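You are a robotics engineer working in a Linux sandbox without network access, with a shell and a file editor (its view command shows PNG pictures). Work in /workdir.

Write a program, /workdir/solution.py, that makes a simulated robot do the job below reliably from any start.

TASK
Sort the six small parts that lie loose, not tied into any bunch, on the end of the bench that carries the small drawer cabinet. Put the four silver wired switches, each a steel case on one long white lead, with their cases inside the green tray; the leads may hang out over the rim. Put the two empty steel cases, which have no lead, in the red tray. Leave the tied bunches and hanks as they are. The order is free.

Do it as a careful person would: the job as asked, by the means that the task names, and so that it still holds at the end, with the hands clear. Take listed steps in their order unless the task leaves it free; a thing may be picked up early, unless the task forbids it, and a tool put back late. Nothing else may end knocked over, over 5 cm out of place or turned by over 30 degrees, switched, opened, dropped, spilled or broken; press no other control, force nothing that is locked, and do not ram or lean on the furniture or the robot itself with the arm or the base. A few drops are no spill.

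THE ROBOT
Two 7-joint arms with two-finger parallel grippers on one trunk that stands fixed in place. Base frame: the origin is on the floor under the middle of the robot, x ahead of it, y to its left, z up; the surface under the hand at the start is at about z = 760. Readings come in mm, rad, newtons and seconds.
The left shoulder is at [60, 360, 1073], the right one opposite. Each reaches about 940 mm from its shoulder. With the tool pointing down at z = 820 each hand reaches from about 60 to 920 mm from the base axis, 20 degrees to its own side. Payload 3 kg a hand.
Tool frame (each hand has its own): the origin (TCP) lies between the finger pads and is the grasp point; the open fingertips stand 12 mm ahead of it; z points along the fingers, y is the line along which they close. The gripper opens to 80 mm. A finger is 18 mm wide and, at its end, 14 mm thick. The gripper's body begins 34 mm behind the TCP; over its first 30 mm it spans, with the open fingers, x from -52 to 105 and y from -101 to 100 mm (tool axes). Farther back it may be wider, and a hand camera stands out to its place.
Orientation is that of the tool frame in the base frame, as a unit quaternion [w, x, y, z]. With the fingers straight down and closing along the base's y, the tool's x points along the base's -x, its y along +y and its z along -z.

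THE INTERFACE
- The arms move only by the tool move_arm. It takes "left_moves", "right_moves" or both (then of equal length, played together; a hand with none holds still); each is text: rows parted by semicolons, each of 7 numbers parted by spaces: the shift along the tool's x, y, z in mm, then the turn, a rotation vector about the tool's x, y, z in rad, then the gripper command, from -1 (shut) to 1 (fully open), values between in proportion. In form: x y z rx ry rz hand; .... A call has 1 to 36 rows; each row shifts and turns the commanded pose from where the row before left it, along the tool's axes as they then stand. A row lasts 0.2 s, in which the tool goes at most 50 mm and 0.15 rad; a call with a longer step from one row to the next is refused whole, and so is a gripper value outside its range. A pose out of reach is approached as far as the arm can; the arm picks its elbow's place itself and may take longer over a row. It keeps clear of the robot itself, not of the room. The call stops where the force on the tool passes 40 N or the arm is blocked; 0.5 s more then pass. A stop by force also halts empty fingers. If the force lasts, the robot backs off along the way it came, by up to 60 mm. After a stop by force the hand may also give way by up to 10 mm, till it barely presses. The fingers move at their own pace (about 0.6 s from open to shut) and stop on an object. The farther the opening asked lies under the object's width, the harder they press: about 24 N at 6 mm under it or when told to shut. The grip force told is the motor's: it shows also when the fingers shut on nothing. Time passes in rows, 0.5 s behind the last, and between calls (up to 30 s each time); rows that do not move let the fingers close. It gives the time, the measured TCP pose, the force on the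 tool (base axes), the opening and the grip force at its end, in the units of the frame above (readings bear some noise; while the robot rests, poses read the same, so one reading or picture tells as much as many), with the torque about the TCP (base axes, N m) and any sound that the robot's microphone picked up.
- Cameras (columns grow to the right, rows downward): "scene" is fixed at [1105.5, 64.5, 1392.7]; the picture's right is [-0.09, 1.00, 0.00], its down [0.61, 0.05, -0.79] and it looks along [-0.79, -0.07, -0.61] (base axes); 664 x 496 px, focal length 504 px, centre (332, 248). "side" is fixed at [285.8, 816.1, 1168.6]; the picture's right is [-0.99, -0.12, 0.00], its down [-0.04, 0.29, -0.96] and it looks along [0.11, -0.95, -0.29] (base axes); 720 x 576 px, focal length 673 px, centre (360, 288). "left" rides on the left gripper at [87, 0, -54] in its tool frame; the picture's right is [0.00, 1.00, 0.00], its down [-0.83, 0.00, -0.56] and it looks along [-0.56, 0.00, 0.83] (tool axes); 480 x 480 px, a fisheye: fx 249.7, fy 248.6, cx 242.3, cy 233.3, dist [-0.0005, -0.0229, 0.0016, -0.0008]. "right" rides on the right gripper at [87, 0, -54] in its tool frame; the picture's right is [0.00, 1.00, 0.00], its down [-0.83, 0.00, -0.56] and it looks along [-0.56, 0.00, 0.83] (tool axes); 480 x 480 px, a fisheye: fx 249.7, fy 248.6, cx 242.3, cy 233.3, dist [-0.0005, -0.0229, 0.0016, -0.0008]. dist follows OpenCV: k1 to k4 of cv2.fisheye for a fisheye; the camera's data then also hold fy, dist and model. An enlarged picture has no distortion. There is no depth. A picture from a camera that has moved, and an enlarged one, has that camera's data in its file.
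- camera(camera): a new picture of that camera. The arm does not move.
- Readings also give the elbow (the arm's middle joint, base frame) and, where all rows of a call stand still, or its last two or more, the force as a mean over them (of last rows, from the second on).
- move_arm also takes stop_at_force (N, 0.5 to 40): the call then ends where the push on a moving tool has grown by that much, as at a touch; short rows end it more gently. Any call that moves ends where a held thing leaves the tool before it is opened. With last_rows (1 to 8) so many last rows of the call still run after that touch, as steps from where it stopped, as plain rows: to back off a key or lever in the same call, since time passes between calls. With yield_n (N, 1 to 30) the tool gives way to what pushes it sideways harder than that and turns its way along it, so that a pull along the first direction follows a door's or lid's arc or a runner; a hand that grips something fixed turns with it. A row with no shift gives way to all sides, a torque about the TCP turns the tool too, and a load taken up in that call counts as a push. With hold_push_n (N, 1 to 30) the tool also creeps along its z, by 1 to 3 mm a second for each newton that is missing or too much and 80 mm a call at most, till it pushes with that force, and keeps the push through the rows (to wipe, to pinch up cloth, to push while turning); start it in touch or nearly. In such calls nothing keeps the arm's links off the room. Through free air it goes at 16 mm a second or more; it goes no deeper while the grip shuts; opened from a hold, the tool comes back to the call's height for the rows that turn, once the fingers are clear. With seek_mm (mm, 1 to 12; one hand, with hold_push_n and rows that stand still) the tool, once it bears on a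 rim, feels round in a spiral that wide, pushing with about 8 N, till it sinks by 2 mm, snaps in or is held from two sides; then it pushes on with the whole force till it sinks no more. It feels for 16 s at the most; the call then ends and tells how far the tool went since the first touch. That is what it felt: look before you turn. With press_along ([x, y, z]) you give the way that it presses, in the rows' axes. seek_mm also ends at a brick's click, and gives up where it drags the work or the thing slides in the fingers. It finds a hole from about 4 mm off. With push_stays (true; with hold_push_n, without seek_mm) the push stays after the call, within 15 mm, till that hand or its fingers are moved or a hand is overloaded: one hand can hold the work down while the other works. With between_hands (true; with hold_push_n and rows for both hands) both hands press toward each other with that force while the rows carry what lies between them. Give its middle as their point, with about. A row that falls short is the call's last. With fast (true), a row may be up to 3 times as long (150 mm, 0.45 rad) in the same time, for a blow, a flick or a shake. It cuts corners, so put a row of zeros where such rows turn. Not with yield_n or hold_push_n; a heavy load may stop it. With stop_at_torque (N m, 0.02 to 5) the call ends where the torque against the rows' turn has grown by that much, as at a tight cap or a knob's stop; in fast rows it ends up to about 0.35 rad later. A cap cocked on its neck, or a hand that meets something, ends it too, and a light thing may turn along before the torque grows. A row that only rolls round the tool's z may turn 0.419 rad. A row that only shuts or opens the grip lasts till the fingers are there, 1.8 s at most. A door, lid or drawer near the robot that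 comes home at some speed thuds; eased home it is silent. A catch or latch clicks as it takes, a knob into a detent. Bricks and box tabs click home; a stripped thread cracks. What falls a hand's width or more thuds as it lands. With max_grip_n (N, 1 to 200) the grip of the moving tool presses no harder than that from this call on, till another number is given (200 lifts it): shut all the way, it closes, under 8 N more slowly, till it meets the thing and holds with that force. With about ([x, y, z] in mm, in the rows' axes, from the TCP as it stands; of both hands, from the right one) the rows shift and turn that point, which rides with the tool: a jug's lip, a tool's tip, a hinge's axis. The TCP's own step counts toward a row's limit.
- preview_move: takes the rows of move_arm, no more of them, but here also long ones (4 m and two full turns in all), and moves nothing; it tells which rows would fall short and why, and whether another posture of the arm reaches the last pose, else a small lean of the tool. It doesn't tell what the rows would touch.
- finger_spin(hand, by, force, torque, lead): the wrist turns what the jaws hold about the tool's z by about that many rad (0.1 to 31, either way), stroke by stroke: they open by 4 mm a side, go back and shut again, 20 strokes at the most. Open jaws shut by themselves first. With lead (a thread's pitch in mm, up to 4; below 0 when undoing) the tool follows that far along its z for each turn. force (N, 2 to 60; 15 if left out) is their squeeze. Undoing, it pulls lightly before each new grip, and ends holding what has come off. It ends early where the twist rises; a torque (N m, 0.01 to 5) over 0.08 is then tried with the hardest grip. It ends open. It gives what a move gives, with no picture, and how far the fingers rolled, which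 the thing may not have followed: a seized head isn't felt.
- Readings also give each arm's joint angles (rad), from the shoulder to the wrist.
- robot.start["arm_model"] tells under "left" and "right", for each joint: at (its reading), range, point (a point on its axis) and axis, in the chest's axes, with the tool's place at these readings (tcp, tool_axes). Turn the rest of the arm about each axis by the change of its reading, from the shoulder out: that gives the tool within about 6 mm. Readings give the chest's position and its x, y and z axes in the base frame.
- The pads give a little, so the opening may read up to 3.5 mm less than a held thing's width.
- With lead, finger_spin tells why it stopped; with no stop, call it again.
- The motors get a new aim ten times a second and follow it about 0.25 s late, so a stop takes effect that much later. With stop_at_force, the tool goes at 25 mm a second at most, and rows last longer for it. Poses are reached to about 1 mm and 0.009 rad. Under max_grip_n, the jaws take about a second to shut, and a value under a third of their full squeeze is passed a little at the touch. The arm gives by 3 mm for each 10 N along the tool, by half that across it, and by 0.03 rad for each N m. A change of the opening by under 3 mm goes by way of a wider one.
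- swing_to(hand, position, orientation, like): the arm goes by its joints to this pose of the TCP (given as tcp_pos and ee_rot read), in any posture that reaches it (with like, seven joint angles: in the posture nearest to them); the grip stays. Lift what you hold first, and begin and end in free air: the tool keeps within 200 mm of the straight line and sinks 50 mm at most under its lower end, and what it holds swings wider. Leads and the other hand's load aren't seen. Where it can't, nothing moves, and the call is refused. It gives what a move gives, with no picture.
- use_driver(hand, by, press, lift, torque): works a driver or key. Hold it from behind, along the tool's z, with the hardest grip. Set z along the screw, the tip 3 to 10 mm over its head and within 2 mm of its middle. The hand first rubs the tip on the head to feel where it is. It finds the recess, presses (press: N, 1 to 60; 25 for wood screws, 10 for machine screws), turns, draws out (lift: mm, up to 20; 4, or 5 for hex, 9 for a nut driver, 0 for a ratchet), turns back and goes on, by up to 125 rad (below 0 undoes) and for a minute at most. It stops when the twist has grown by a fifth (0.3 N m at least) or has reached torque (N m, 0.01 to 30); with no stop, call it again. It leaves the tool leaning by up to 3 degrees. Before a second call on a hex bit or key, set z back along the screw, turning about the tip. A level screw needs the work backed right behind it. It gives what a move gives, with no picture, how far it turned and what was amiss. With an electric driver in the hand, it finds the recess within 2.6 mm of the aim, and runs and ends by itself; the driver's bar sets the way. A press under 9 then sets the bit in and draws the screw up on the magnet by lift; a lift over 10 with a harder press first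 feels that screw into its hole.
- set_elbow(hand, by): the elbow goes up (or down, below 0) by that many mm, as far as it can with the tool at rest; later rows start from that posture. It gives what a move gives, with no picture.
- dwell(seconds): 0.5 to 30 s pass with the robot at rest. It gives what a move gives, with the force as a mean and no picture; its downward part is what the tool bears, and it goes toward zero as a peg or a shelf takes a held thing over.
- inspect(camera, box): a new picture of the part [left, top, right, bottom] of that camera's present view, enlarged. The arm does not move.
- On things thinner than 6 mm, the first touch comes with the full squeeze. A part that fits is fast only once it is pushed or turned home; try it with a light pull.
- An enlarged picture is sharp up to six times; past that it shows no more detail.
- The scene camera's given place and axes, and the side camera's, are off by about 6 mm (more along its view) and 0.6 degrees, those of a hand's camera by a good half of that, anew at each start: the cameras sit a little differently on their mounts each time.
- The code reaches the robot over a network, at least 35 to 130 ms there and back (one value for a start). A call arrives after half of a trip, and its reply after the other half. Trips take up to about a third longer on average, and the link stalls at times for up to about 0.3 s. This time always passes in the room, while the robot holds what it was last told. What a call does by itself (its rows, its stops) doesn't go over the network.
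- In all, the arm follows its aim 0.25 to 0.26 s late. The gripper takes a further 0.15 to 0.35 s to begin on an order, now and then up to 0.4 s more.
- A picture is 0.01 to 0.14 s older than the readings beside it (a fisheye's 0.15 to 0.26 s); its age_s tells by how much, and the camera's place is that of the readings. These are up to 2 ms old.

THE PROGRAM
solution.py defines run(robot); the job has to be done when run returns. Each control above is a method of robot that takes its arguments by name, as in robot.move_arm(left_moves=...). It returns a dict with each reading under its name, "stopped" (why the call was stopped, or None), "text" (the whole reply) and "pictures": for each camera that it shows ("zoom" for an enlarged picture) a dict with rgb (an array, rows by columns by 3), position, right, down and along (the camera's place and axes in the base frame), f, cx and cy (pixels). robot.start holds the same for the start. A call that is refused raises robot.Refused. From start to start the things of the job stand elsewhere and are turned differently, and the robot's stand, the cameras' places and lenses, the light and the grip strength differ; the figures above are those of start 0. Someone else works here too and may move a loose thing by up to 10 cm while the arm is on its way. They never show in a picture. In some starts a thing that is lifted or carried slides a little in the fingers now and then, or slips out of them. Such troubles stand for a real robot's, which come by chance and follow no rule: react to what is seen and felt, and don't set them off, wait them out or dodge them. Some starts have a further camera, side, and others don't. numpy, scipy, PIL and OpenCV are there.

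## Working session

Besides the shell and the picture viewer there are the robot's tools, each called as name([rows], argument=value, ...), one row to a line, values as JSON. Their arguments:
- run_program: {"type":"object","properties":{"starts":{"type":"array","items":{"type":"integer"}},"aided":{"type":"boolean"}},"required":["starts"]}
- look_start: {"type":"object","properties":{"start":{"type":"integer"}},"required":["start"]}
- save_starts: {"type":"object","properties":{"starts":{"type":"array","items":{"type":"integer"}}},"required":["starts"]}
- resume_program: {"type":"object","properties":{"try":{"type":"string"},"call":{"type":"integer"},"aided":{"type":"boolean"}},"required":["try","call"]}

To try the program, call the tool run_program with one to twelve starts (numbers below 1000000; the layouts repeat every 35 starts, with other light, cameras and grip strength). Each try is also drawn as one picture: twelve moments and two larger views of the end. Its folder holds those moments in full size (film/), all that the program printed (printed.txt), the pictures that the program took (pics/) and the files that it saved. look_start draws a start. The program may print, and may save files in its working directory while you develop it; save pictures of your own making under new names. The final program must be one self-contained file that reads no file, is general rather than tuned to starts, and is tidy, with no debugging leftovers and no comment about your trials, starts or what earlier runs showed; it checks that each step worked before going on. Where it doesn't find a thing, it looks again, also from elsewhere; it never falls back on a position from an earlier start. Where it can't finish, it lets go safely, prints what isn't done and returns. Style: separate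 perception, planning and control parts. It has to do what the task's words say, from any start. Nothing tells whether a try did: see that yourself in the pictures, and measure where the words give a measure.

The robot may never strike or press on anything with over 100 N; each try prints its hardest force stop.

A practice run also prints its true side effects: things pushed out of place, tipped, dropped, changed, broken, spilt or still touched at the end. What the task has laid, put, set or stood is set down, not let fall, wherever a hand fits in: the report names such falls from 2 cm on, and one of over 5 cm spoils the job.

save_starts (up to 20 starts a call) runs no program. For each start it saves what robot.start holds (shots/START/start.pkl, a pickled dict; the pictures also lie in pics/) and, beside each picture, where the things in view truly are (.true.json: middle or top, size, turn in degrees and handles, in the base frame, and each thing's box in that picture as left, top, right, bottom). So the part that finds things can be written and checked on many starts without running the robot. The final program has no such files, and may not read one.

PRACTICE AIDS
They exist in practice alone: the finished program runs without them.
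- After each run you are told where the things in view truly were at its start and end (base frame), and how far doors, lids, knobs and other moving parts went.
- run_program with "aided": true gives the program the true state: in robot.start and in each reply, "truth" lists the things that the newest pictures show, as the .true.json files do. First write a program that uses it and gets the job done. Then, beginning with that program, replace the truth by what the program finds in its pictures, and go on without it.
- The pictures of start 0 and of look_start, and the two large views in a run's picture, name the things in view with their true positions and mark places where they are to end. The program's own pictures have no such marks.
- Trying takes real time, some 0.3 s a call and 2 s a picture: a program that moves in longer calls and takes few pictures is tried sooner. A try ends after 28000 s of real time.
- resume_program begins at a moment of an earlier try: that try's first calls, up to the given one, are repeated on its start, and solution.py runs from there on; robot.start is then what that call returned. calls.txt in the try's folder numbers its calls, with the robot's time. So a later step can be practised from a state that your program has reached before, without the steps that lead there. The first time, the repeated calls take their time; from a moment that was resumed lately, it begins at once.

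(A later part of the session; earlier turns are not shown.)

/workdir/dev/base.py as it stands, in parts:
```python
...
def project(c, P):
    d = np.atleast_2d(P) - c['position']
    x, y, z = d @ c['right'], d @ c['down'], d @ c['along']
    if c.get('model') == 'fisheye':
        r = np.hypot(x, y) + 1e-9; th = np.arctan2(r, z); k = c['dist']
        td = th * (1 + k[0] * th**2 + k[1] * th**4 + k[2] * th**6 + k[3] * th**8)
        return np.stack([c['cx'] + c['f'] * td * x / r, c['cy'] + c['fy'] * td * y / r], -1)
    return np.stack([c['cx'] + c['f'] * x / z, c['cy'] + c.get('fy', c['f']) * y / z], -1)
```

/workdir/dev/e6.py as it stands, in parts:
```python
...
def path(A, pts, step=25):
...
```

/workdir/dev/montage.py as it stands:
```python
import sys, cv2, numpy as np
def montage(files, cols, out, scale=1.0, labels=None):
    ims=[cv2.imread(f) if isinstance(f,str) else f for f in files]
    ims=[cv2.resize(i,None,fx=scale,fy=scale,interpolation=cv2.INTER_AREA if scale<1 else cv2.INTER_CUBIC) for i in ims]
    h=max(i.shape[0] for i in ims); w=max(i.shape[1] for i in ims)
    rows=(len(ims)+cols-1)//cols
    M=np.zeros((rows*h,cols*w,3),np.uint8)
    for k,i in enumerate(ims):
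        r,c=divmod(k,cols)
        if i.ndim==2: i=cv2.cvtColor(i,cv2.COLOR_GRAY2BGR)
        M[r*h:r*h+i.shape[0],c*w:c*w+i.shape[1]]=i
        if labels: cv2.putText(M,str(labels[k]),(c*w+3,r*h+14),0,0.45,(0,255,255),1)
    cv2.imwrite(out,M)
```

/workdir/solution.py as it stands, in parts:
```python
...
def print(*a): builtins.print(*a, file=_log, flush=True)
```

View /workdir/view/a.png

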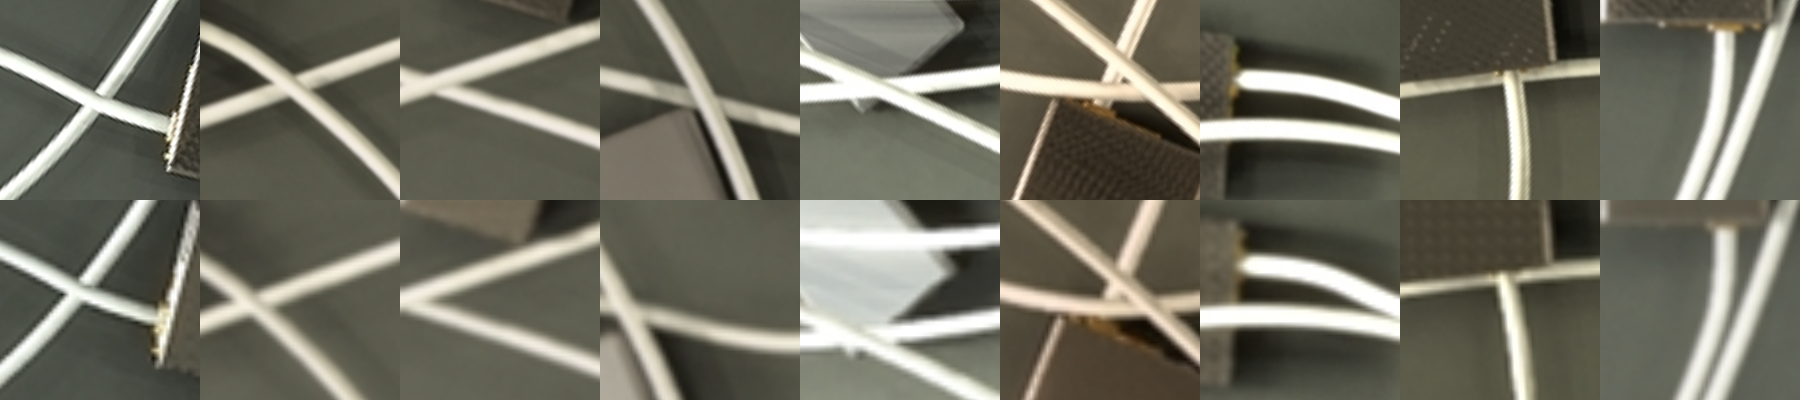

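```bash
cd /workdir; mkdir -p src; cat > src/a_head.py <<'E'
"""Sort the loose parts on the bench: wired switches go into the green tray, empty cases into the red.

The hand cameras map the bench from above. Parts are taken from the top of the pile down, each
switch is lifted till its springy lead hangs free, and each part is set down by touch.
Lengths are in mm and angles in rad, in the robot's base frame.
"""
from dataclasses import dataclass, field, replace
from functools import cached_property
from itertools import combinations, permutations, product

import cv2
import numpy as np
from scipy import ndimage
from scipy.optimize import least_squares
from scipy.spatial import cKDTree
from scipy.spatial.transform import Rotation

BENCH_Z = 760.0
WORK_CENTRE, WORK_HALF = np.array([540.0, 10.0]), np.array([380.0, 380.0])
CASE_SIZE, CASE_HEIGHT = np.array([24.0, 19.0]), 8.0
CASE_TOP_Z = BENCH_Z + CASE_HEIGHT
LEAD_LENGTH, LEAD_STEP = 365.0, 3.0
TRAY_HALF, TRAY_WALL, TRAY_CORNER = np.array([75.0, 60.0]), 4.0, 9.0
TRAY_FLOOR_Z, TRAY_RIM_Z = BENCH_Z + 4.0, BENCH_Z + 40.0
WANTED = {"green": 4, "red": 2}


# ---------------------------------------------------------------- geometry

def unit(angle):
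    return np.stack([np.cos(angle), np.sin(angle)], -1)


def heading(vector):
    return np.arctan2(vector[..., 1], vector[..., 0])


def norm(vector):
    return np.linalg.norm(vector, axis=-1)


def wrap(angle, period=2 * np.pi):
    return (angle + period / 2) % period - period / 2


def turned(points, angle):
    points = np.asarray(points, float)
    x, y, cos, sin = points[..., 0], points[..., 1], np.cos(angle), np.sin(angle)
    return np.stack([cos * x - sin * y, sin * x + cos * y], -1)


def box_distance(points, centre, angle, half):
    """Signed distance of points from a rectangle's outline, negative inside."""
    excess = np.abs(turned(points - centre, -angle)) - half
    return norm(np.maximum(excess, 0)) + np.minimum(excess.max(-1), 0)


def ramp(value, zero, one):
    return np.clip((value - zero) / (one - zero), 0, 1)


def grid(first, second):
    return np.stack(np.meshgrid(first, second, indexing="ij"), -1)


@dataclass(eq=False)
class Tray:
    centre: np.ndarray
    angle: float

    def distance(self, points):
        return box_distance(points, self.centre, self.angle, TRAY_HALF)


@dataclass(eq=False)
class Part:
    """A case as seen from above. A lead, if any, leaves it at right angles to `angle`."""
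    centre: np.ndarray
    angle: float
    size: np.ndarray
    score: float
    lead: np.ndarray = None

    @property
    def wired(self):
        return self.lead is not None

    @property
    def colour(self):
        return "green" if self.wired else "red"

    def distance(self, points):
        return box_distance(points, self.centre, self.angle, self.size / 2)


E
cat > src/b_perc.py <<'E'
# ---------------------------------------------------------------- perception

def project(camera, points):
    """Pixels (column, row) at which a camera sees points of the base frame."""
    rays = points - camera["position"]
    x, y, z = (rays @ camera[axis] for axis in ("right", "down", "along"))
    if camera.get("model") == "fisheye":
        radius = np.hypot(x, y) + 1e-9
        theta = np.arctan2(radius, z)
        scale = theta * np.polyval([*camera["dist"][::-1], 1.0], theta ** 2) / radius
    else:
        scale = 1 / np.maximum(z, 1e-6)
    return np.stack([camera["cx"] + camera["f"] * scale * x,
                     camera["cy"] + camera.get("fy", camera["f"]) * scale * y], -1)


def at_height(points, z):
    return np.concatenate([points, np.full_like(points[..., :1], z)], -1)


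class TopView:
    """Pictures from one eye point, joined and redrawn to scale on a level plane."""

    def __init__(self, pictures, centre, half, pitch, z):
        self.pitch, self.z, self.eye = pitch, z, np.asarray(pictures[0]["position"])
        self.origin = centre - half
        self.points = self.origin + grid(*(np.arange(0, 2 * h, pitch) for h in half * np.ones(2)))
        total = np.zeros((*self.points.shape[:2], 3), np.float32)
        weights = np.zeros(self.points.shape[:2], np.float32)
        for picture in pictures:
            pixels = (project(picture, at_height(self.points, z)) - 0.5).astype(np.float32)
            rgb = picture["rgb"].astype(np.float32)
            shrink = pitch * picture["f"] / (self.eye[2] - z)
            if shrink > 1.5:
                rgb = cv2.GaussianBlur(rgb, (0, 0), 0.4 * shrink)
            tile = cv2.remap(rgb, pixels, None, cv2.INTER_LINEAR)
            margin = np.minimum(pixels, np.float32(rgb.shape[1::-1]) - 1 - pixels).min(-1)
            weight = np.clip(margin, 0, 60) ** 2
            shared = (weight > 4) & (weights > 4)
            if shared.sum() > 500:
                exposure = (total[shared] / weights[shared, None] + 1) / (tile[shared] + 1)
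                tile *= np.median(exposure, 0)
            total += tile * weight[..., None]
            weights += weight
        self.seen = weights > 0
        self.rgb = total / np.maximum(weights, 1e-6)[..., None]
        self.rgb[~self.seen] = np.median(self.rgb[self.seen], 0) if self.seen.any() else 0

    def sample(self, image, points):
        index = ((points - self.origin) / self.pitch)[..., ::-1].astype(np.float32)
        table = index.reshape(-1, index.shape[-2], 2)
        values = cv2.remap(image.astype(np.float32, copy=False), table, None, cv2.INTER_LINEAR,
                           borderMode=cv2.BORDER_REPLICATE)
        return values.reshape(points.shape[:-1] + image.shape[2:])

    def drawn_at(self, points, z):
        """Where points at height z appear on the view's plane."""
        return self.eye[:2] + (points - self.eye[:2]) * (self.eye[2] - self.z) / (self.eye[2] - z)

    def blur(self, image, sigma):
        return cv2.GaussianBlur(image.astype(np.float32), (0, 0), sigma / self.pitch)

    def morph(self, image, operation, diameter):
        size = int(diameter / self.pitch) | 1
        disc = cv2.getStructuringElement(cv2.MORPH_ELLIPSE, (size, size))
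        return cv2.morphologyEx(image.astype(np.float32), operation, disc).astype(image.dtype)

    def distance_to(self, mask):
        distance = cv2.distanceTransform((~mask).astype(np.uint8), cv2.DIST_L2, 5)
        return np.minimum(distance * self.pitch, 1000)

    @cached_property
    def log_rgb(self):
        return np.log(self.rgb + 12)

    @cached_property
    def whiteness(self):
        """About 1 on thin white things and 0 on the bench, the trays and broad bright faces."""
        pale = self.blur(self.rgb.min(-1), 0.4)
        pale = self.morph(pale, cv2.MORPH_OPEN, 1.3)
        level = np.median(self.rgb[::4, ::4].mean(-1))
        ground = np.maximum(self.morph(pale, cv2.MORPH_OPEN, 9), 0.85 * level)
        return np.log(np.maximum(pale, ground) / ground) / 0.7

    @cached_property
    def leads(self):
        return self.whiteness > 0.4

    def tinted(self, colour):
        red, green, blue = np.moveaxis(self.blur(self.log_rgb, 0.7), -1, 0)
        if colour == "red":
            return red - np.maximum(green, blue) > 0.3
        return (green - red > 0.17) & (green - blue > 0.1)


def tray_outline(view, centre, angle, directions):
    """How far a tray's image, rim and foot together, extends in each direction."""
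    corners = centre + turned(grid([-1, 1], [-1, 1]).reshape(-1, 2) * (TRAY_HALF - TRAY_CORNER), angle)
    drawn = np.vstack([view.drawn_at(corners, z) for z in (TRAY_RIM_Z, BENCH_Z)])
    return (drawn @ directions.T).max(0) + TRAY_CORNER


def find_tray(view, colour):
    """Fit the tray's outline to the patches of its colour; None if it fits none."""
    mask = view.morph(view.tinted(colour), cv2.MORPH_OPEN, 2.5)
    labels, count = ndimage.label(view.morph(mask, cv2.MORPH_CLOSE, 10))
    areas = np.bincount(labels.ravel(), minlength=count + 1)[1:] * view.pitch ** 2
    directions = unit(np.linspace(0, 2 * np.pi, 72, endpoint=False))
    best, best_error = None, 3.0
    for label in 1 + np.flatnonzero(areas > 6000):
        hull = cv2.convexHull(view.points[labels == label].astype(np.float32))[:, 0]
        extent = (hull @ directions.T).max(0)
        centre, (length, width), degrees = cv2.minAreaRect(hull)
        guess = [*centre, np.radians(degrees if length > width else degrees + 90)]
        fit = least_squares(lambda p: tray_outline(view, p[:2], p[2], directions) - extent,
                            guess, loss="soft_l1", x_scale=[1, 1, 0.01])
        error = np.median(np.abs(fit.fun))
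        if error < best_error:
            best, best_error = Tray(fit.x[:2], fit.x[2]), error
    return best


def tray_mask(view, tray):
    corners = tray.centre + turned(grid([-1, 1], [-1, 1]).reshape(-1, 2) * TRAY_HALF, tray.angle)
    drawn = np.vstack([view.drawn_at(corners, z) for z in (TRAY_RIM_Z, BENCH_Z)])
    hull = cv2.convexHull(np.int32((drawn - view.origin)[:, ::-1] / view.pitch + 0.5))
    return cv2.fillConvexPoly(np.zeros(view.seen.shape, np.uint8), hull, 1) > 0


def find_bunches(view):
    """Mask of the tied bunches and hanks: broad, busy patches that run out of the view."""
    grey = view.blur(view.log_rgb.mean(-1), 0.6)
    busy = np.hypot(*np.gradient(grey, view.pitch)) > 0.1
    dense = view.blur(busy, 6) > 0.22
    solid = ndimage.binary_fill_holes(dense) & (view.distance_to(dense) < 8)
    broad = view.distance_to(view.distance_to(~solid) > 24) < 27
    labels, count = ndimage.label(broad)
    areas = np.bincount(labels.ravel(), minlength=count + 1) * view.pitch ** 2
    tied = areas > 9000
    tied[labels[:, 0]] = True
    return broad & tied[labels]


CASE_OUTLINES = [((24, 19), 0.0), ((24, 21), 0.05), ((21, 19), 0.07), ((24, 16), 0.09),
                 ((18, 19), 0.09), ((24, 13), 0.13), ((14, 19), 0.13), ((24, 9), 0.17), ((9, 19), 0.19)]


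def fit_case(view, near, reach, hidden):
    """The case outline, lying flat or tipped up, that best matches the edges around a point."""
    step = 0.5
    span, margin = int(reach / step), int(16 / step)
    offsets = grid(*[np.arange(-span - margin, span + margin + 1) * step] * 2)

    def window(image, row, column):
        return image[margin + row:margin + row + 2 * span + 1, margin + column:margin + column + 2 * span + 1]

    def edge_sums(patch, visible):
        smooth = cv2.GaussianBlur(patch, (0, 0), 1.0 / step, sigmaY=0.3 / step)
        slope = np.abs(np.gradient(smooth, step, axis=0)).max(-1)
        slope = ndimage.maximum_filter1d(slope, 3, axis=0) * 0.6 + slope * 0.4
        strength = slope / (slope + 0.12)
        return np.cumsum(visible * strength + (1 - visible) * 0.3, 1)

    def side_pair(sums, apart, length):
        a, b = int(round(apart / 2 / step)), int(length / 2 / step) - 1
        return [(window(sums, row, b) - window(sums, row, -b - 1)) / (2 * b + 1) for row in (-a, a)]

    def best_at(angle):
        points = near + turned(offsets, angle)
        patch, visible = view.sample(view.log_rgb, points), 1 - view.sample(hidden, points)
        across = edge_sums(patch, visible)
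        along = edge_sums(np.ascontiguousarray(patch.swapaxes(0, 1)), visible.T)
        best = Part(near, angle, CASE_SIZE, -1.0)
        for outline, penalty in CASE_OUTLINES:
            for quarter, (first, second) in enumerate([outline, outline[::-1]]):
                sides = np.array(side_pair(across, first, second) + [s.T for s in side_pair(along, second, first)])
                score = 0.65 * sides.mean(0) + 0.35 * sides.min(0) - penalty
                peak = np.unravel_index(score.argmax(), score.shape)
                if score[peak] > best.score:
                    best = Part(window(points, 0, 0)[peak], angle + quarter * np.pi / 2,
                                np.array(outline, float), float(score[peak]))
        return best

    rough = max(map(best_at, np.radians(np.arange(0, 90, 5))), key=lambda part: part.score)
    return max(map(best_at, rough.angle + np.radians([-3, -1.5, 0, 1.5, 3])), key=lambda part: part.score)


def find_cases(view, ignored, threshold=0.36, limit=24):
    """Case outlines at the spots where edges of two directions meet, leads left aside."""
    hidden = ((view.distance_to(view.leads) < 1.3) | ignored).astype(np.float32)
    rows, columns = np.gradient(view.blur(view.log_rgb.mean(-1), 0.6), view.pitch)
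    weight = (1 - hidden) / (rows ** 2 + columns ** 2 + 0.08 ** 2)
    weight[view.distance_to(hidden > 0) < 1.0] = 0
    a, b, c = (view.blur(weight * term, 7) for term in (rows ** 2, rows * columns, columns ** 2))
    cornered = (a + c) / 2 - np.hypot((a - c) / 2, b)
    peaks = (cornered == ndimage.maximum_filter(cornered, int(12 / view.pitch))) & (cornered > 0.004) & ~ignored
    spots = view.points[peaks][np.argsort(-cornered[peaks])[:limit]]
    cases = []
    for case in sorted((fit_case(view, spot, 15, hidden) for spot in spots), key=lambda case: -case.score):
        apart = all(other.distance(case.centre) > 5 for other in cases)
        if case.score > threshold and apart and view.sample(ignored, case.centre[None])[0] < 0.5:
            cases.append(case)
    return cases


E
cat > dev/lib.py <<'E'
import sys, pickle, glob, time; sys.path.insert(0,'/workdir/dev')
from montage import montage
for _f in sorted(glob.glob('/workdir/src/[a-y]_*.py')): exec(compile(open(_f).read(),_f,'exec'))
def dec(z):
    z=dict(z); z['rgb']=cv2.imdecode(z['png'],1); return z
KS=[1,2,3,4,5,6,7,8,9,10,13,14,15,16,17]
def load(k): return pickle.load(open(f'/workdir/data/s{k}.pkl','rb'))
def survey_of(d): return TopView([dec(d['tiles'][i]) for i in (4,1,3,5,7,0,2,6,8)],np.array([490.,10]),np.array([330.,370]),0.5,CASE_TOP_Z)
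def canvas(v,g=1.0): return np.clip(v.rgb[...,::-1]*g,0,255).astype(np.uint8).copy()
def px(v,p): return np.int32(np.round((np.asarray(p)-v.origin)[...,::-1]/v.pitch))
def draw_box(im,v,c,a,half,col,t=1):
    cv2.polylines(im,[px(v,c+turned(np.array([[1,1],[1,-1],[-1,-1],[-1,1]])*half,a))],True,col,t)
E
cat > dev/t1.py <<'E'
exec(open('/workdir/dev/lib.py').read())
ims=[]
for k in (list(map(int,sys.argv[1:])) or KS):
    d=load(k); t0=time.time(); v=survey_of(d); t1=time.time()
    trays={c:find_tray(v,c) for c in WANTED}; t2=time.time()
    s=''
    for c,t in trays.items():
        T=[x for x in d['truth'] if x['name']==c+' parts tray'][0]
        s+=f" {c} "+('NONE' if t is None else f"{(t.centre-T['top'][:2]).round(0)} {np.degrees(wrap(t.angle-np.radians(T['yaw']),np.pi)):.1f}")
    b=find_bunches(v); t3=time.time()
    ign=b.copy()
    for t in trays.values():
        if t: ign|=v.distance_to(tray_mask(v,t))<2
    cs=find_cases(v,ign,0.25); t4=time.time()
    print(k,s,'times',np.diff([t0,t1,t2,t3,t4]).round(1))
    P=[x for x in d['truth'] if x['name'] in('wired switch','steel case')]
    out=[];fp=[]
    im=canvas(v); im[b]=im[b]//2+np.uint8([100,0,0])
    for c in cs:
        T=min(P,key=lambda x:norm(c.centre-x['centre'][:2]))
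        e=c.centre-T['centre'][:2]
        if norm(e)<14: out.append(f"{T['name'][0]}{c.score:.2f}/{norm(e):.0f}/{np.degrees(wrap(c.angle-np.radians(T['yaw']),np.pi)):.0f}"+('' if c.size[0]==24 and c.size[1]==19 else str(c.size)))
        else: fp.append(f"{c.score:.2f}@{c.centre.round()}")
        draw_box(im,v,c.centre,c.angle,c.size/2,(0,255,255) if c.score>.36 else (0,0,255),3)
    print('   ',len(out),' '.join(out),' FP',fp[:3])
    ims.append(im)
montage(ims,5,'view/a.png',0.27)
E
python3 dev/t1.py
```

```text
1  green [-3. -6.] -0.1 red [-3. -8.] -0.5 times [3.9 0.4 0.3 3.8]
    6 s0.66/9/7 w0.65/6/1 s0.63/7/-1 w0.60/8/0[24. 21.] w0.51/7/-2[24. 21.] w0.50/7/-1  FP ['0.35@[ 408. -367.]', '0.26@[211. 202.]']
2  green [ 1. -2.] 0.2 red [ 1. -3.] 0.4 times [3.4 0.4 0.3 3.5]
    6 w0.68/2/0 s0.65/3/1 s0.56/3/-1 w0.51/2/-2 w0.51/1/1 w0.45/3/-2  FP ['0.47@[ 235. -331.]', '0.37@[ 188. -303.]', '0.25@[208. 306.]']
3  green [ 4. -4.] 0.3 red [ 4. -4.] 0.5 times [3.4 0.4 0.3 3.6]
    6 s0.63/5/-8 s0.62/4/-0 w0.55/2/1 w0.51/5/0 w0.48/4/1 w0.46/5/1  FP ['0.55@[ 830. -238.]', '0.44@[ 240. -332.]', '0.36@[ 214. -330.]']
4  green [0. 2.] 0.2 red [1. 4.] 0.4 times [3.5 0.5 0.3 3.6]
    6 s0.60/6/-2 w0.59/1/-1 s0.56/4/0 w0.55/3/4 w0.54/1/-0 w0.53/5/1  FP ['0.39@[ 213. -312.]', '0.36@[ 190. -302.]', '0.35@[ 190. -279.]']
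5  green [ 3. -3.] -0.3 red [ 3. -3.] 0.3 times [3.8 0.5 0.3 3.9]
    6 w0.82/5/1 w0.70/5/-2 s0.65/4/-5 w0.65/6/-1 s0.64/4/-4 w0.64/5/0  FP ['0.34@[ 190. -343.]', '0.30@[ 800. -365.]', '0.27@[807. 357.]']
6  green [ 5. -5.] -0.3 red [ 5. -5.] -0.6 times [3.6 0.4 0.2 3.1]
    6 s0.61/6/1 w0.57/7/-2 s0.55/7/-3 w0.52/6/0 w0.50/5/2 w0.46/6/1  FP ['0.29@[221. 201.]', '0.26@[415. 153.]']
7  green [-0.  2.] 0.4 red [-0.  3.] 0.4 times [3.  0.3 0.2 3.1]
    6 s0.65/4/-6 s0.65/4/6 w0.64/3/0 w0.53/2/0 w0.51/3/-0[24. 21.] w0.44/2/2  FP ['0.33@[766. 388.]', '0.30@[ 805. -215.]', '0.29@[440. 190.]']
8  green [0. 5.] 0.2 red [0. 2.] 0.0 times [3.5 0.4 0.3 3.6]
    6 w0.64/4/1 w0.63/2/-0 s0.60/4/0[24. 21.] s0.56/3/-0[24. 21.] w0.53/3/0 w0.43/5/0  FP ['0.56@[ 234. -252.]', '0.35@[302. 289.]', '0.32@[236.  68.]']
9  green [-4.  5.] 0.6 red [-2.  3.] 0.2 times [3.8 0.4 0.3 3.9]
    6 s0.64/4/-7 s0.63/5/-7 w0.59/4/2 w0.51/5/-2 w0.50/6/2 w0.47/3/0  FP ['0.50@[ 236. -310.]', '0.48@[ 238. -272.]', '0.45@[ 208. -306.]']
10  green [ 1. -1.] -0.7 red [ 1. -3.] 0.1 times [3.7 0.5 0.3 3.9]
    6 s0.62/5/9 s0.61/5/-2 w0.55/4/-0 w0.55/4/1[24. 21.] w0.53/5/-1 w0.51/4/0  FP ['0.39@[ 341. -369.]', '0.38@[ 540. -360.]', '0.36@[ 188. -342.]']
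13  green [-0.  1.] -0.1 red [-2.  1.] -0.1 times [3.5 0.4 0.3 3.8]
    6 w0.70/1/1 s0.66/2/7 s0.62/2/-9 w0.60/2/-1 w0.52/3/-1[24. 21.] w0.50/3/-3  FP ['0.39@[ 238. -369.]', '0.37@[ 568. -363.]', '0.34@[212. 235.]']
14  green [-4.  4.] 0.0 red [-4.  1.] -0.0 times [3.6 0.4 0.3 4. ]
    6 w0.80/5/2 w0.68/3/-0 s0.66/4/-2 w0.65/3/1 w0.57/5/1 s0.54/1/-2  FP ['0.55@[ 220. -348.]', '0.39@[351. 291.]', '0.37@[ 184. -311.]']
15  green [-3.  4.] -0.3 red [-5.  1.] 0.6 times [3.5 0.5 0.3 4. ]
    6 w0.72/4/0 w0.64/3/1 s0.63/0/4 w0.55/5/1 s0.53/1/0 w0.45/3/-2[24. 21.]  FP ['0.40@[ 182. -184.]', '0.35@[ 182. -340.]', '0.35@[ 784. -362.]']
16  green [ 2. -2.] -0.1 red [ 0. -3.] -0.2 times [3.6 0.5 0.3 4. ]
    6 w0.82/3/-2 s0.62/4/7 s0.58/4/1 w0.51/3/-0 w0.51/3/3 w0.49/4/0  FP ['0.34@[ 188. -327.]']
17  green [-5.  2.] -0.2 red [-4.  0.] 0.4 times [3.4 0.3 0.3 3.2]
    6 w0.72/4/-1 s0.62/4/6 w0.60/4/-1 w0.59/3/0 w0.55/6/-0 s0.55/4/-0[24. 21.]  FP ['0.36@[ 181. -311.]', '0.34@[ 182. -268.]', '0.34@[207. 286.]']
```

View /workdir/view/a.png

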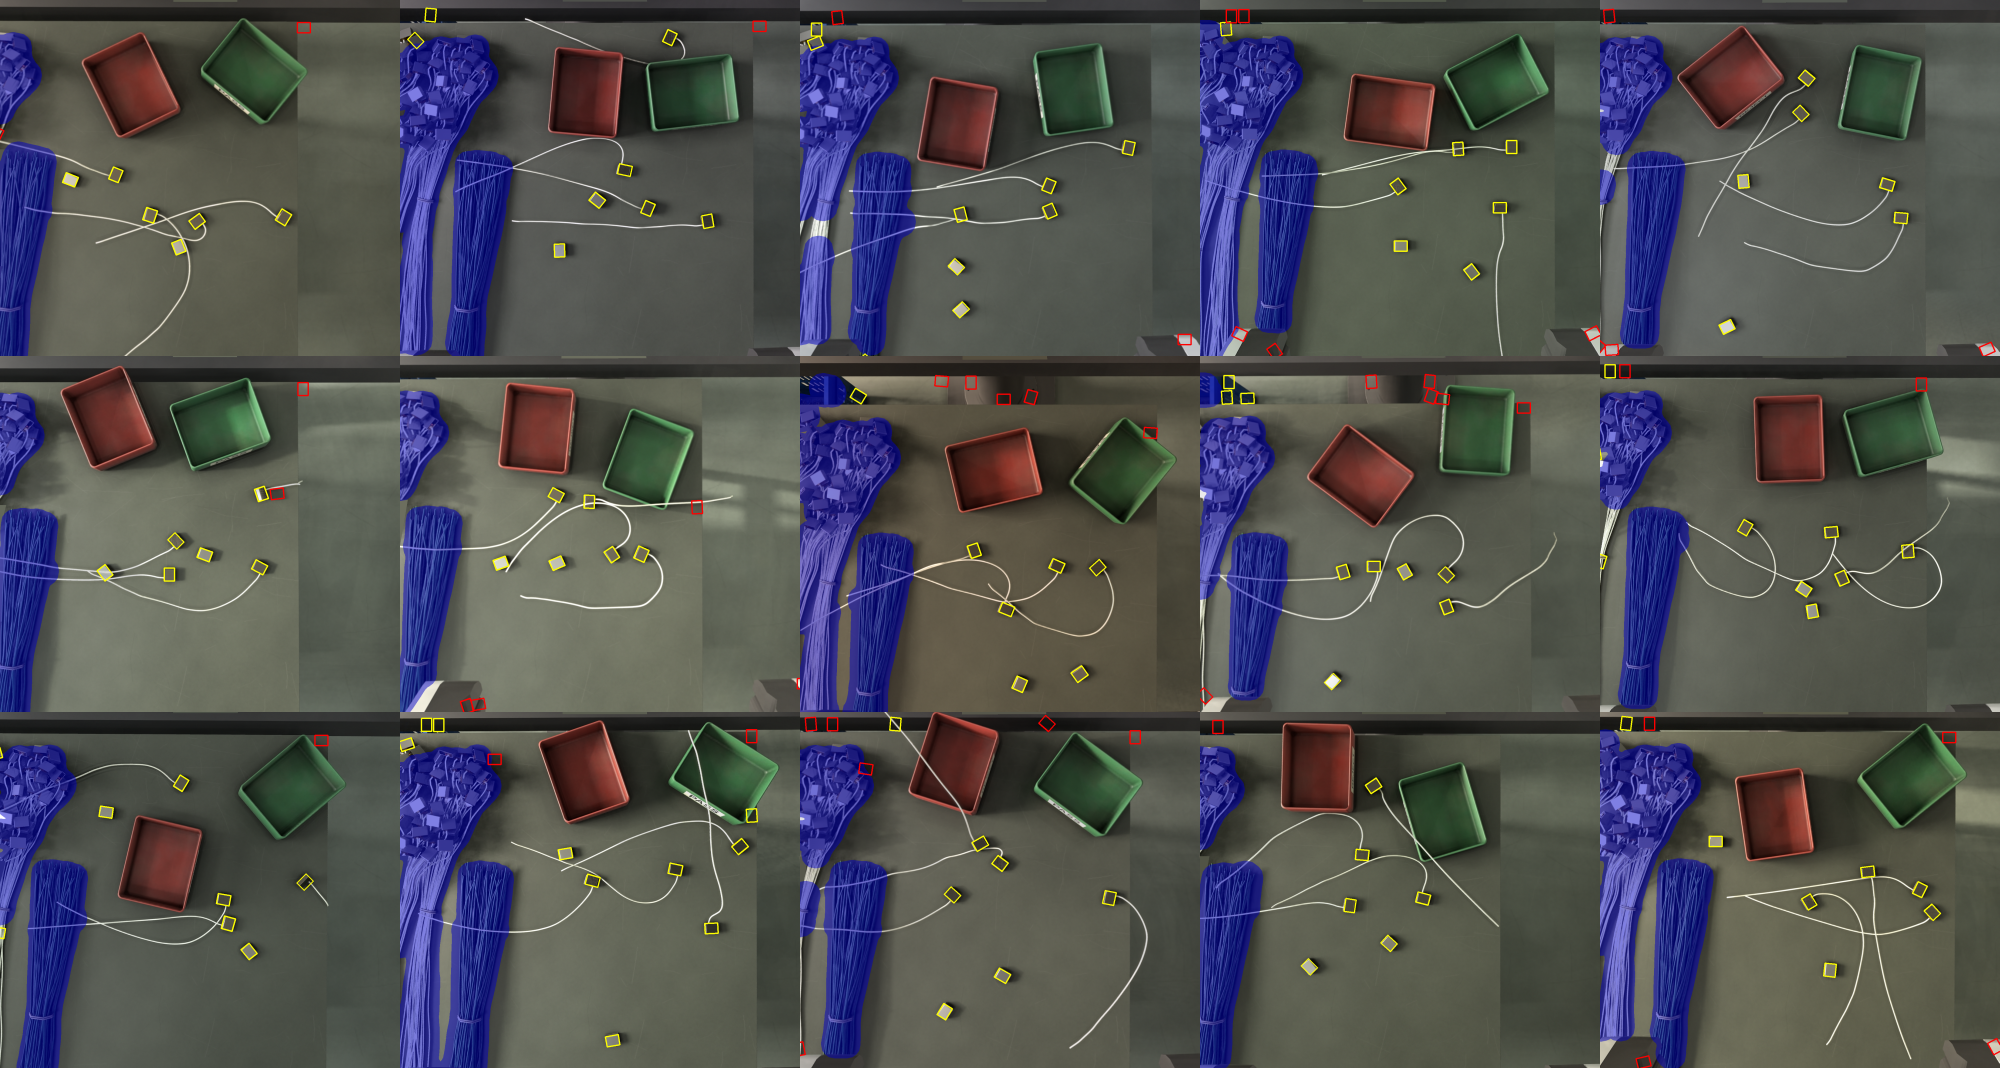

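```bash
cd /workdir; cat > src/c_leads.py <<'E'
def straight_edge(view, axis, start, way):
    """Coordinate of the first long straight edge met from `start` along a base axis."""
    slope = np.abs(np.gradient(view.blur(view.log_rgb, 0.5), view.pitch, axis=axis)).max(-1)
    slope = np.where(view.distance_to(view.leads) < 3, 0, slope / (slope + 0.02))
    across = np.take(view.points[..., axis], 0, 1 - axis)
    along = np.take(view.points[..., 1 - axis], 0, axis)[::8]
    profiles = []
    for skew in np.linspace(-0.03, 0.03, 41):
        line = grid(across, along)
        line[..., 0] += skew * (along - along.mean())
        profiles.append(view.sample(slope, line[..., ::1 - 2 * axis]).mean(1))
    profile = np.max(profiles, 0)
    profile -= ndimage.median_filter(profile, int(16 / view.pitch))
    outward = (across - start) * way
    edges = outward[(outward > 0) & (profile > 0.1)]
    if DEBUG: print(axis, [(across[i], round(float(profile[i]), 2)) for i in np.flatnonzero((profile == ndimage.maximum_filter1d(profile, 15)) & (profile > 0.05) & (outward > 0))])
    return start + way * (edges.min() if edges.size else outward.max())


def brass(view, point):
    """Area of brass colour around a point, in square mm."""
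    patch = view.sample(view.log_rgb, point + grid(*[np.arange(-6, 6.1, 0.25)] * 2))
    patch = patch - np.median(view.log_rgb[::4, ::4], (0, 1))
    red, green, blue = np.moveaxis(patch, -1, 0)
    return float((ramp(red - blue, 0.25, 0.5) * (red > green) * (green - blue > red - green)).sum() / 16)


def lead_root(view, case):
    """Where and which way a lead leaves a case, and how clearly: it must end there, not pass over."""
    best = (-1.0, case.centre, 0.0)
    for side in range(4):
        outward = case.angle + side * np.pi / 2
        depth, width = case.size[side % 2] / 2, case.size[1 - side % 2] / 2
        offsets = np.arange(-width + 1.5, width - 1, 0.5)
        roots = case.centre + turned(grid([depth], offsets)[0], outward)
        bends = np.radians(np.arange(-45, 46, 5))
        rays = roots[:, None, None] + unit(outward + bends)[:, None] * np.arange(-9, 13)[:, None]
        white = np.minimum(view.sample(view.whiteness, rays), 0.8) / 0.8
        clarity = (white[..., 12:].mean(-1) + white[..., 12:].min(-1)) / 2 - 0.7 * white[..., :7].mean(-1)
        clarity -= 0.6 * bends ** 2 + 0.1 * (side % 2 == 0) + 0.02 * np.abs(np.abs(offsets) - width / 2)[:, None]
        i, j = np.unravel_index(clarity.argmax(), clarity.shape)
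        value = clarity[i, j] + 0.3 * ramp(brass(view, roots[i]), 0, 3)
        if value > best[0]:
            best = (value, roots[i], outward + bends[j])
    return best


def trace_lead(view, root, direction):
    """Follow a lead from its root by a beam search that favours a smooth course."""
    ridge = np.tanh(view.blur(view.whiteness, 0.7))
    bends = np.linspace(-0.3, 0.3, 21)
    paths, headings, curls, totals = root[None, None], np.array([direction]), np.zeros(1), np.zeros(1)
    best, best_total = np.array([root, root + LEAD_STEP * unit(direction)]), 0.0
    for count in range(int(LEAD_LENGTH / LEAD_STEP)):
        ahead = headings[:, None] + bends
        ends = paths[:, -1, None] + LEAD_STEP * unit(ahead)
        stiffness = 3 + 11 * ramp(count * LEAD_STEP, 20, 90)
        gain = view.sample(ridge, ends) - 0.25 - stiffness * bends ** 2 - 14 * (bends - curls[:, None]) ** 2
        scores = (totals[:, None] + gain).ravel()
        order = np.argsort(-scores)[:1500]
        ahead, ends = ahead.ravel(), ends.reshape(-1, 2)
        cells = np.round(np.c_[ends[order] / 0.8, ahead[order] / 0.05]) @ [1e7, 1e3, 1]
        keep = order[np.sort(np.unique(cells, return_index=True)[1])[:300]]
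        parent, bend = np.divmod(keep, len(bends))
        paths = np.concatenate([paths[parent], ends[keep, None]], 1)
        headings, totals, curls = ahead[keep], scores[keep], (curls[parent] + bends[bend]) / 2
        if totals[0] > best_total:
            best, best_total = paths[0], totals[0]
        elif totals[0] < best_total - 8:
            break
    return best


def with_lead(view, case):
    clarity, root, direction = lead_root(view, case)
    if DEBUG: case.clarity = clarity; case.brass = brass(view, root)
    if clarity < 0.45:
        return case
    case.lead = trace_lead(view, root, direction)
    return case


def resampled(line, spacing):
    run = np.r_[0, np.cumsum(norm(np.diff(line, axis=0)))]
    places = np.arange(0, run[-1], spacing)
    return np.stack([np.interp(places, run, line[:, axis]) for axis in (0, 1)], -1)


def crossings(view, first, second):
    """Where two leads meet: the run along each, and the chance that the first lies below.

    The lower lead is dimmed where the flanks and the shadow of the upper one pass over it.
    """
    spacing = 0.25
    lines = [resampled(lead, spacing) for lead in (first, second)]
    gaps, partners = cKDTree(lines[1]).query(lines[0])
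    dips = []
    for line in lines:
        light = ndimage.gaussian_filter1d(view.sample(view.log_rgb, line).mean(-1), 1.0)
        dips.append(ndimage.grey_closing(light, int(14 / spacing)) - light)
    found = []
    for (stretch,) in ndimage.find_objects(ndimage.label(gaps < 3.0)[0]):
        places = [np.arange(stretch.start, stretch.stop), partners[stretch]]
        a, b = (dip[place].max() + dip[place].mean() for dip, place in zip(dips, places))
        found.append((places[0].min() * spacing, places[1].min() * spacing,
                      0.5 + 0.5 * np.tanh(3 * (a - b) / (a + b + 0.03))))
    return found


E
echo "DEBUG=False" >> dev/lib.py
cat > dev/t2.py <<'E'
exec(open('/workdir/dev/lib.py').read())
import os
DEBUG=True
ims=[]
for k in (list(map(int,sys.argv[1:])) or KS):
    d=load(k); v=survey_of(d)
    P=[x for x in d['truth'] if x['name'] in('wired switch','steel case')]
    print('==',k); e=straight_edge(v,0,330,-1), straight_edge(v,1,100,1)
    hidden=(v.distance_to(v.leads) < 1.3).astype(np.float32)
    t0=time.time()
    cs=[with_lead(v,fit_case(v,np.array(p['centre'][:2]),10,hidden)) for p in P]
    print('  ',' '.join(f"{p['name'][0]}{c.clarity:.2f}/{c.brass:.1f}/{0 if c.lead is None else len(c.lead)*3}" for p,c in zip(P,cs)),round(time.time()-t0,1))
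    im=canvas(v); cols=[(0,0,255),(0,255,0),(255,100,0),(0,255,255),(255,0,255),(255,255,0)]
    W=[(i,c) for i,c in enumerate(cs) if c.wired]
    for n,(i,c) in enumerate(W):
        cv2.polylines(im,[px(v,c.lead)],False,cols[n],3); cv2.putText(im,str(i),tuple(px(v,c.centre)+[-12,12]),0,1.5,cols[n],4)
    print('  ',' '.join(f"{i}<{j}@{a:.0f},{b:.0f}:{p:.2f}" for (i,A),(j,B) in combinations(W,2) for a,b,p in crossings(v,A.lead,B.lead)))
    ims.append(im)
montage(ims,5,'view/a.png',0.27)
E
python3 dev/t2.py | sed 's/np.float64//g'
```

```text
== 1
0 [((173.5), 0.4), ((199.5), 0.35)]
1 [((191.0), 0.3)]
   s0.74/0.0/186 s-0.00/0.0/0 w0.98/1.1/360 w1.06/1.0/366 w1.28/19.4/366 w0.99/0.0/366 1.2
   0<2@44,217:0.99 0<3@1,71:0.98 0<3@84,138:0.03 0<4@3,21:1.00 2<3@256,138:0.04 2<4@214,20:0.99 3<4@64,63:0.99
== 2
0 [((175.0), 0.42), ((188.0), 0.06), ((199.0), 0.11)]
1 [((294.0), 0.4)]
   s0.00/0.0/0 s0.19/0.0/0 w1.30/8.1/357 w1.29/6.6/366 w1.19/14.9/51 w1.01/0.1/366 1.0
   3<5@246,252:0.26
== 3
0 [((163.0), 0.09), ((179.5), 0.37), ((203.0), 0.24)]
1 [((291.0), 0.28)]
   s-0.00/0.0/0 s0.00/0.0/0 w1.30/5.7/366 w1.00/0.0/366 w1.16/1.8/366 w0.94/0.0/366 1.1
   2<5@166,0:0.00 3<4@194,353:0.12
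== 4
0 [((163.0), 0.06), ((176.5), 0.41), ((188.5), 0.07), ((200.0), 0.28)]
1 [((296.5), 0.35)]
   s0.00/0.0/0 s-0.00/0.0/0 w1.30/3.4/366 w1.13/1.3/366 w1.05/1.5/363 w1.00/0.0/366 1.2
   2<4@116,16:0.79
== 5
0 [((164.5), 0.08), ((178.0), 0.42), ((190.0), 0.12), ((201.5), 0.22)]
1 [((242.5), 0.32)]
   s0.00/0.0/0 s0.13/0.0/0 w0.99/0.4/351 w1.27/3.1/360 w1.27/3.6/366 w1.26/4.0/366 1.1
   4<5@107,162:0.04
== 6
0 [((161.5), 0.1), ((182.5), 0.42), ((208.0), 0.31)]
1 [((192.0), 0.43)]
   s-0.00/0.0/0 s0.82/0.0/129 w0.96/0.0/366 w0.98/0.0/366 w1.04/0.5/366 w0.96/0.0/72 1.1
   1<2@0,0:0.83 3<4@105,318:0.90
== 7
0 [((175.5), 0.41), ((199.5), 0.34)]
1 [((199.5), 0.38)]
   s-0.01/0.0/0 s0.51/0.0/366 w1.17/4.9/354 w1.29/17.5/360 w1.07/1.0/366 w1.30/6.2/258 1.2
   1<3@0,104:0.99 1<5@224,24:0.66 3<5@104,24:0.92
== 8
0 [((172.5), 0.46), ((197.5), 0.37), ((250.0), 0.3)]
1 [((300.5), 0.28)]
   s-0.01/0.0/0 s-0.00/0.0/0 w1.10/1.0/366 w1.30/22.5/366 w1.00/0.1/363 w1.00/0.0/366 1.2
   2<3@114,3:0.26 2<3@297,242:0.97 2<4@110,310:0.99 2<5@297,114:0.99 3<4@3,315:1.00 3<5@142,16:0.63
== 9
0 [((171.0), 0.51), ((195.5), 0.4), ((248.0), 0.19)]
1 [((252.0), 0.25)]
   s-0.00/0.0/0 s0.00/0.0/0 w1.27/21.1/366 w1.00/0.0/366 w0.98/0.0/366 w1.27/4.8/255 1.1
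   2<3@321,24:0.99 3<4@354,220:0.92
== 10
0 [((175.5), 0.43), ((188.0), 0.09), ((200.0), 0.26)]
1 [((245.0), 0.2)]
   s-0.00/0.0/0 s0.59/0.0/243 w1.21/2.1/366 w1.11/1.2/360 w1.29/16.0/363 w1.29/5.8/252 1.1
   1<4@48,98:0.96 2<3@28,23:0.97 2<5@72,3:0.97 3<5@307,4:0.99
== 13
0 [((175.5), 0.44), ((189.5), 0.1), ((201.5), 0.36)]
1 [((245.5), 0.25)]
   s-0.01/0.0/0 s-0.00/0.0/0 w1.12/1.5/366 w1.25/2.6/363 w1.06/0.9/366 w0.91/0.0/60 1.2
   2<3@10,37:0.01 2<3@224,264:0.03
== 14
0 [((170.0), 0.43), ((194.0), 0.06)]
1 [((300.0), 0.33)]
   s-0.00/0.0/0 s0.40/0.0/0 w1.30/16.1/360 w0.98/0.5/366 w1.30/3.3/366 w1.23/13.0/366 1.2
   2<4@327,236:0.99 2<5@59,198:0.99
== 15
0 [((170.5), 0.33), ((194.5), 0.2)]
1 [((250.5), 0.34)]
   s-0.00/0.0/0 s-0.00/0.0/0 w1.23/12.7/363 w1.00/0.2/360 w1.00/0.0/366 w0.98/0.0/366 0.7
   
== 16
0 [((175.5), 0.34), ((200.0), 0.23)]
1 [((195.5), 0.4)]
   s-0.00/0.0/0 s0.00/0.0/0 w1.30/5.2/366 w1.00/0.0/366 w1.28/11.0/363 w0.82/20.5/342 0.7
   
== 17
0 [((169.5), 0.4), ((182.0), 0.06)]
1 [((297.0), 0.3)]
   s-0.01/0.0/0 s-0.01/0.0/0 w1.30/3.8/357 w1.28/12.8/366 w1.28/15.5/360 w1.00/0.0/351 0.9
   2<3@316,356:0.06 2<5@82,2:0.71 3<4@129,134:0.99 3<5@104,107:0.99
```

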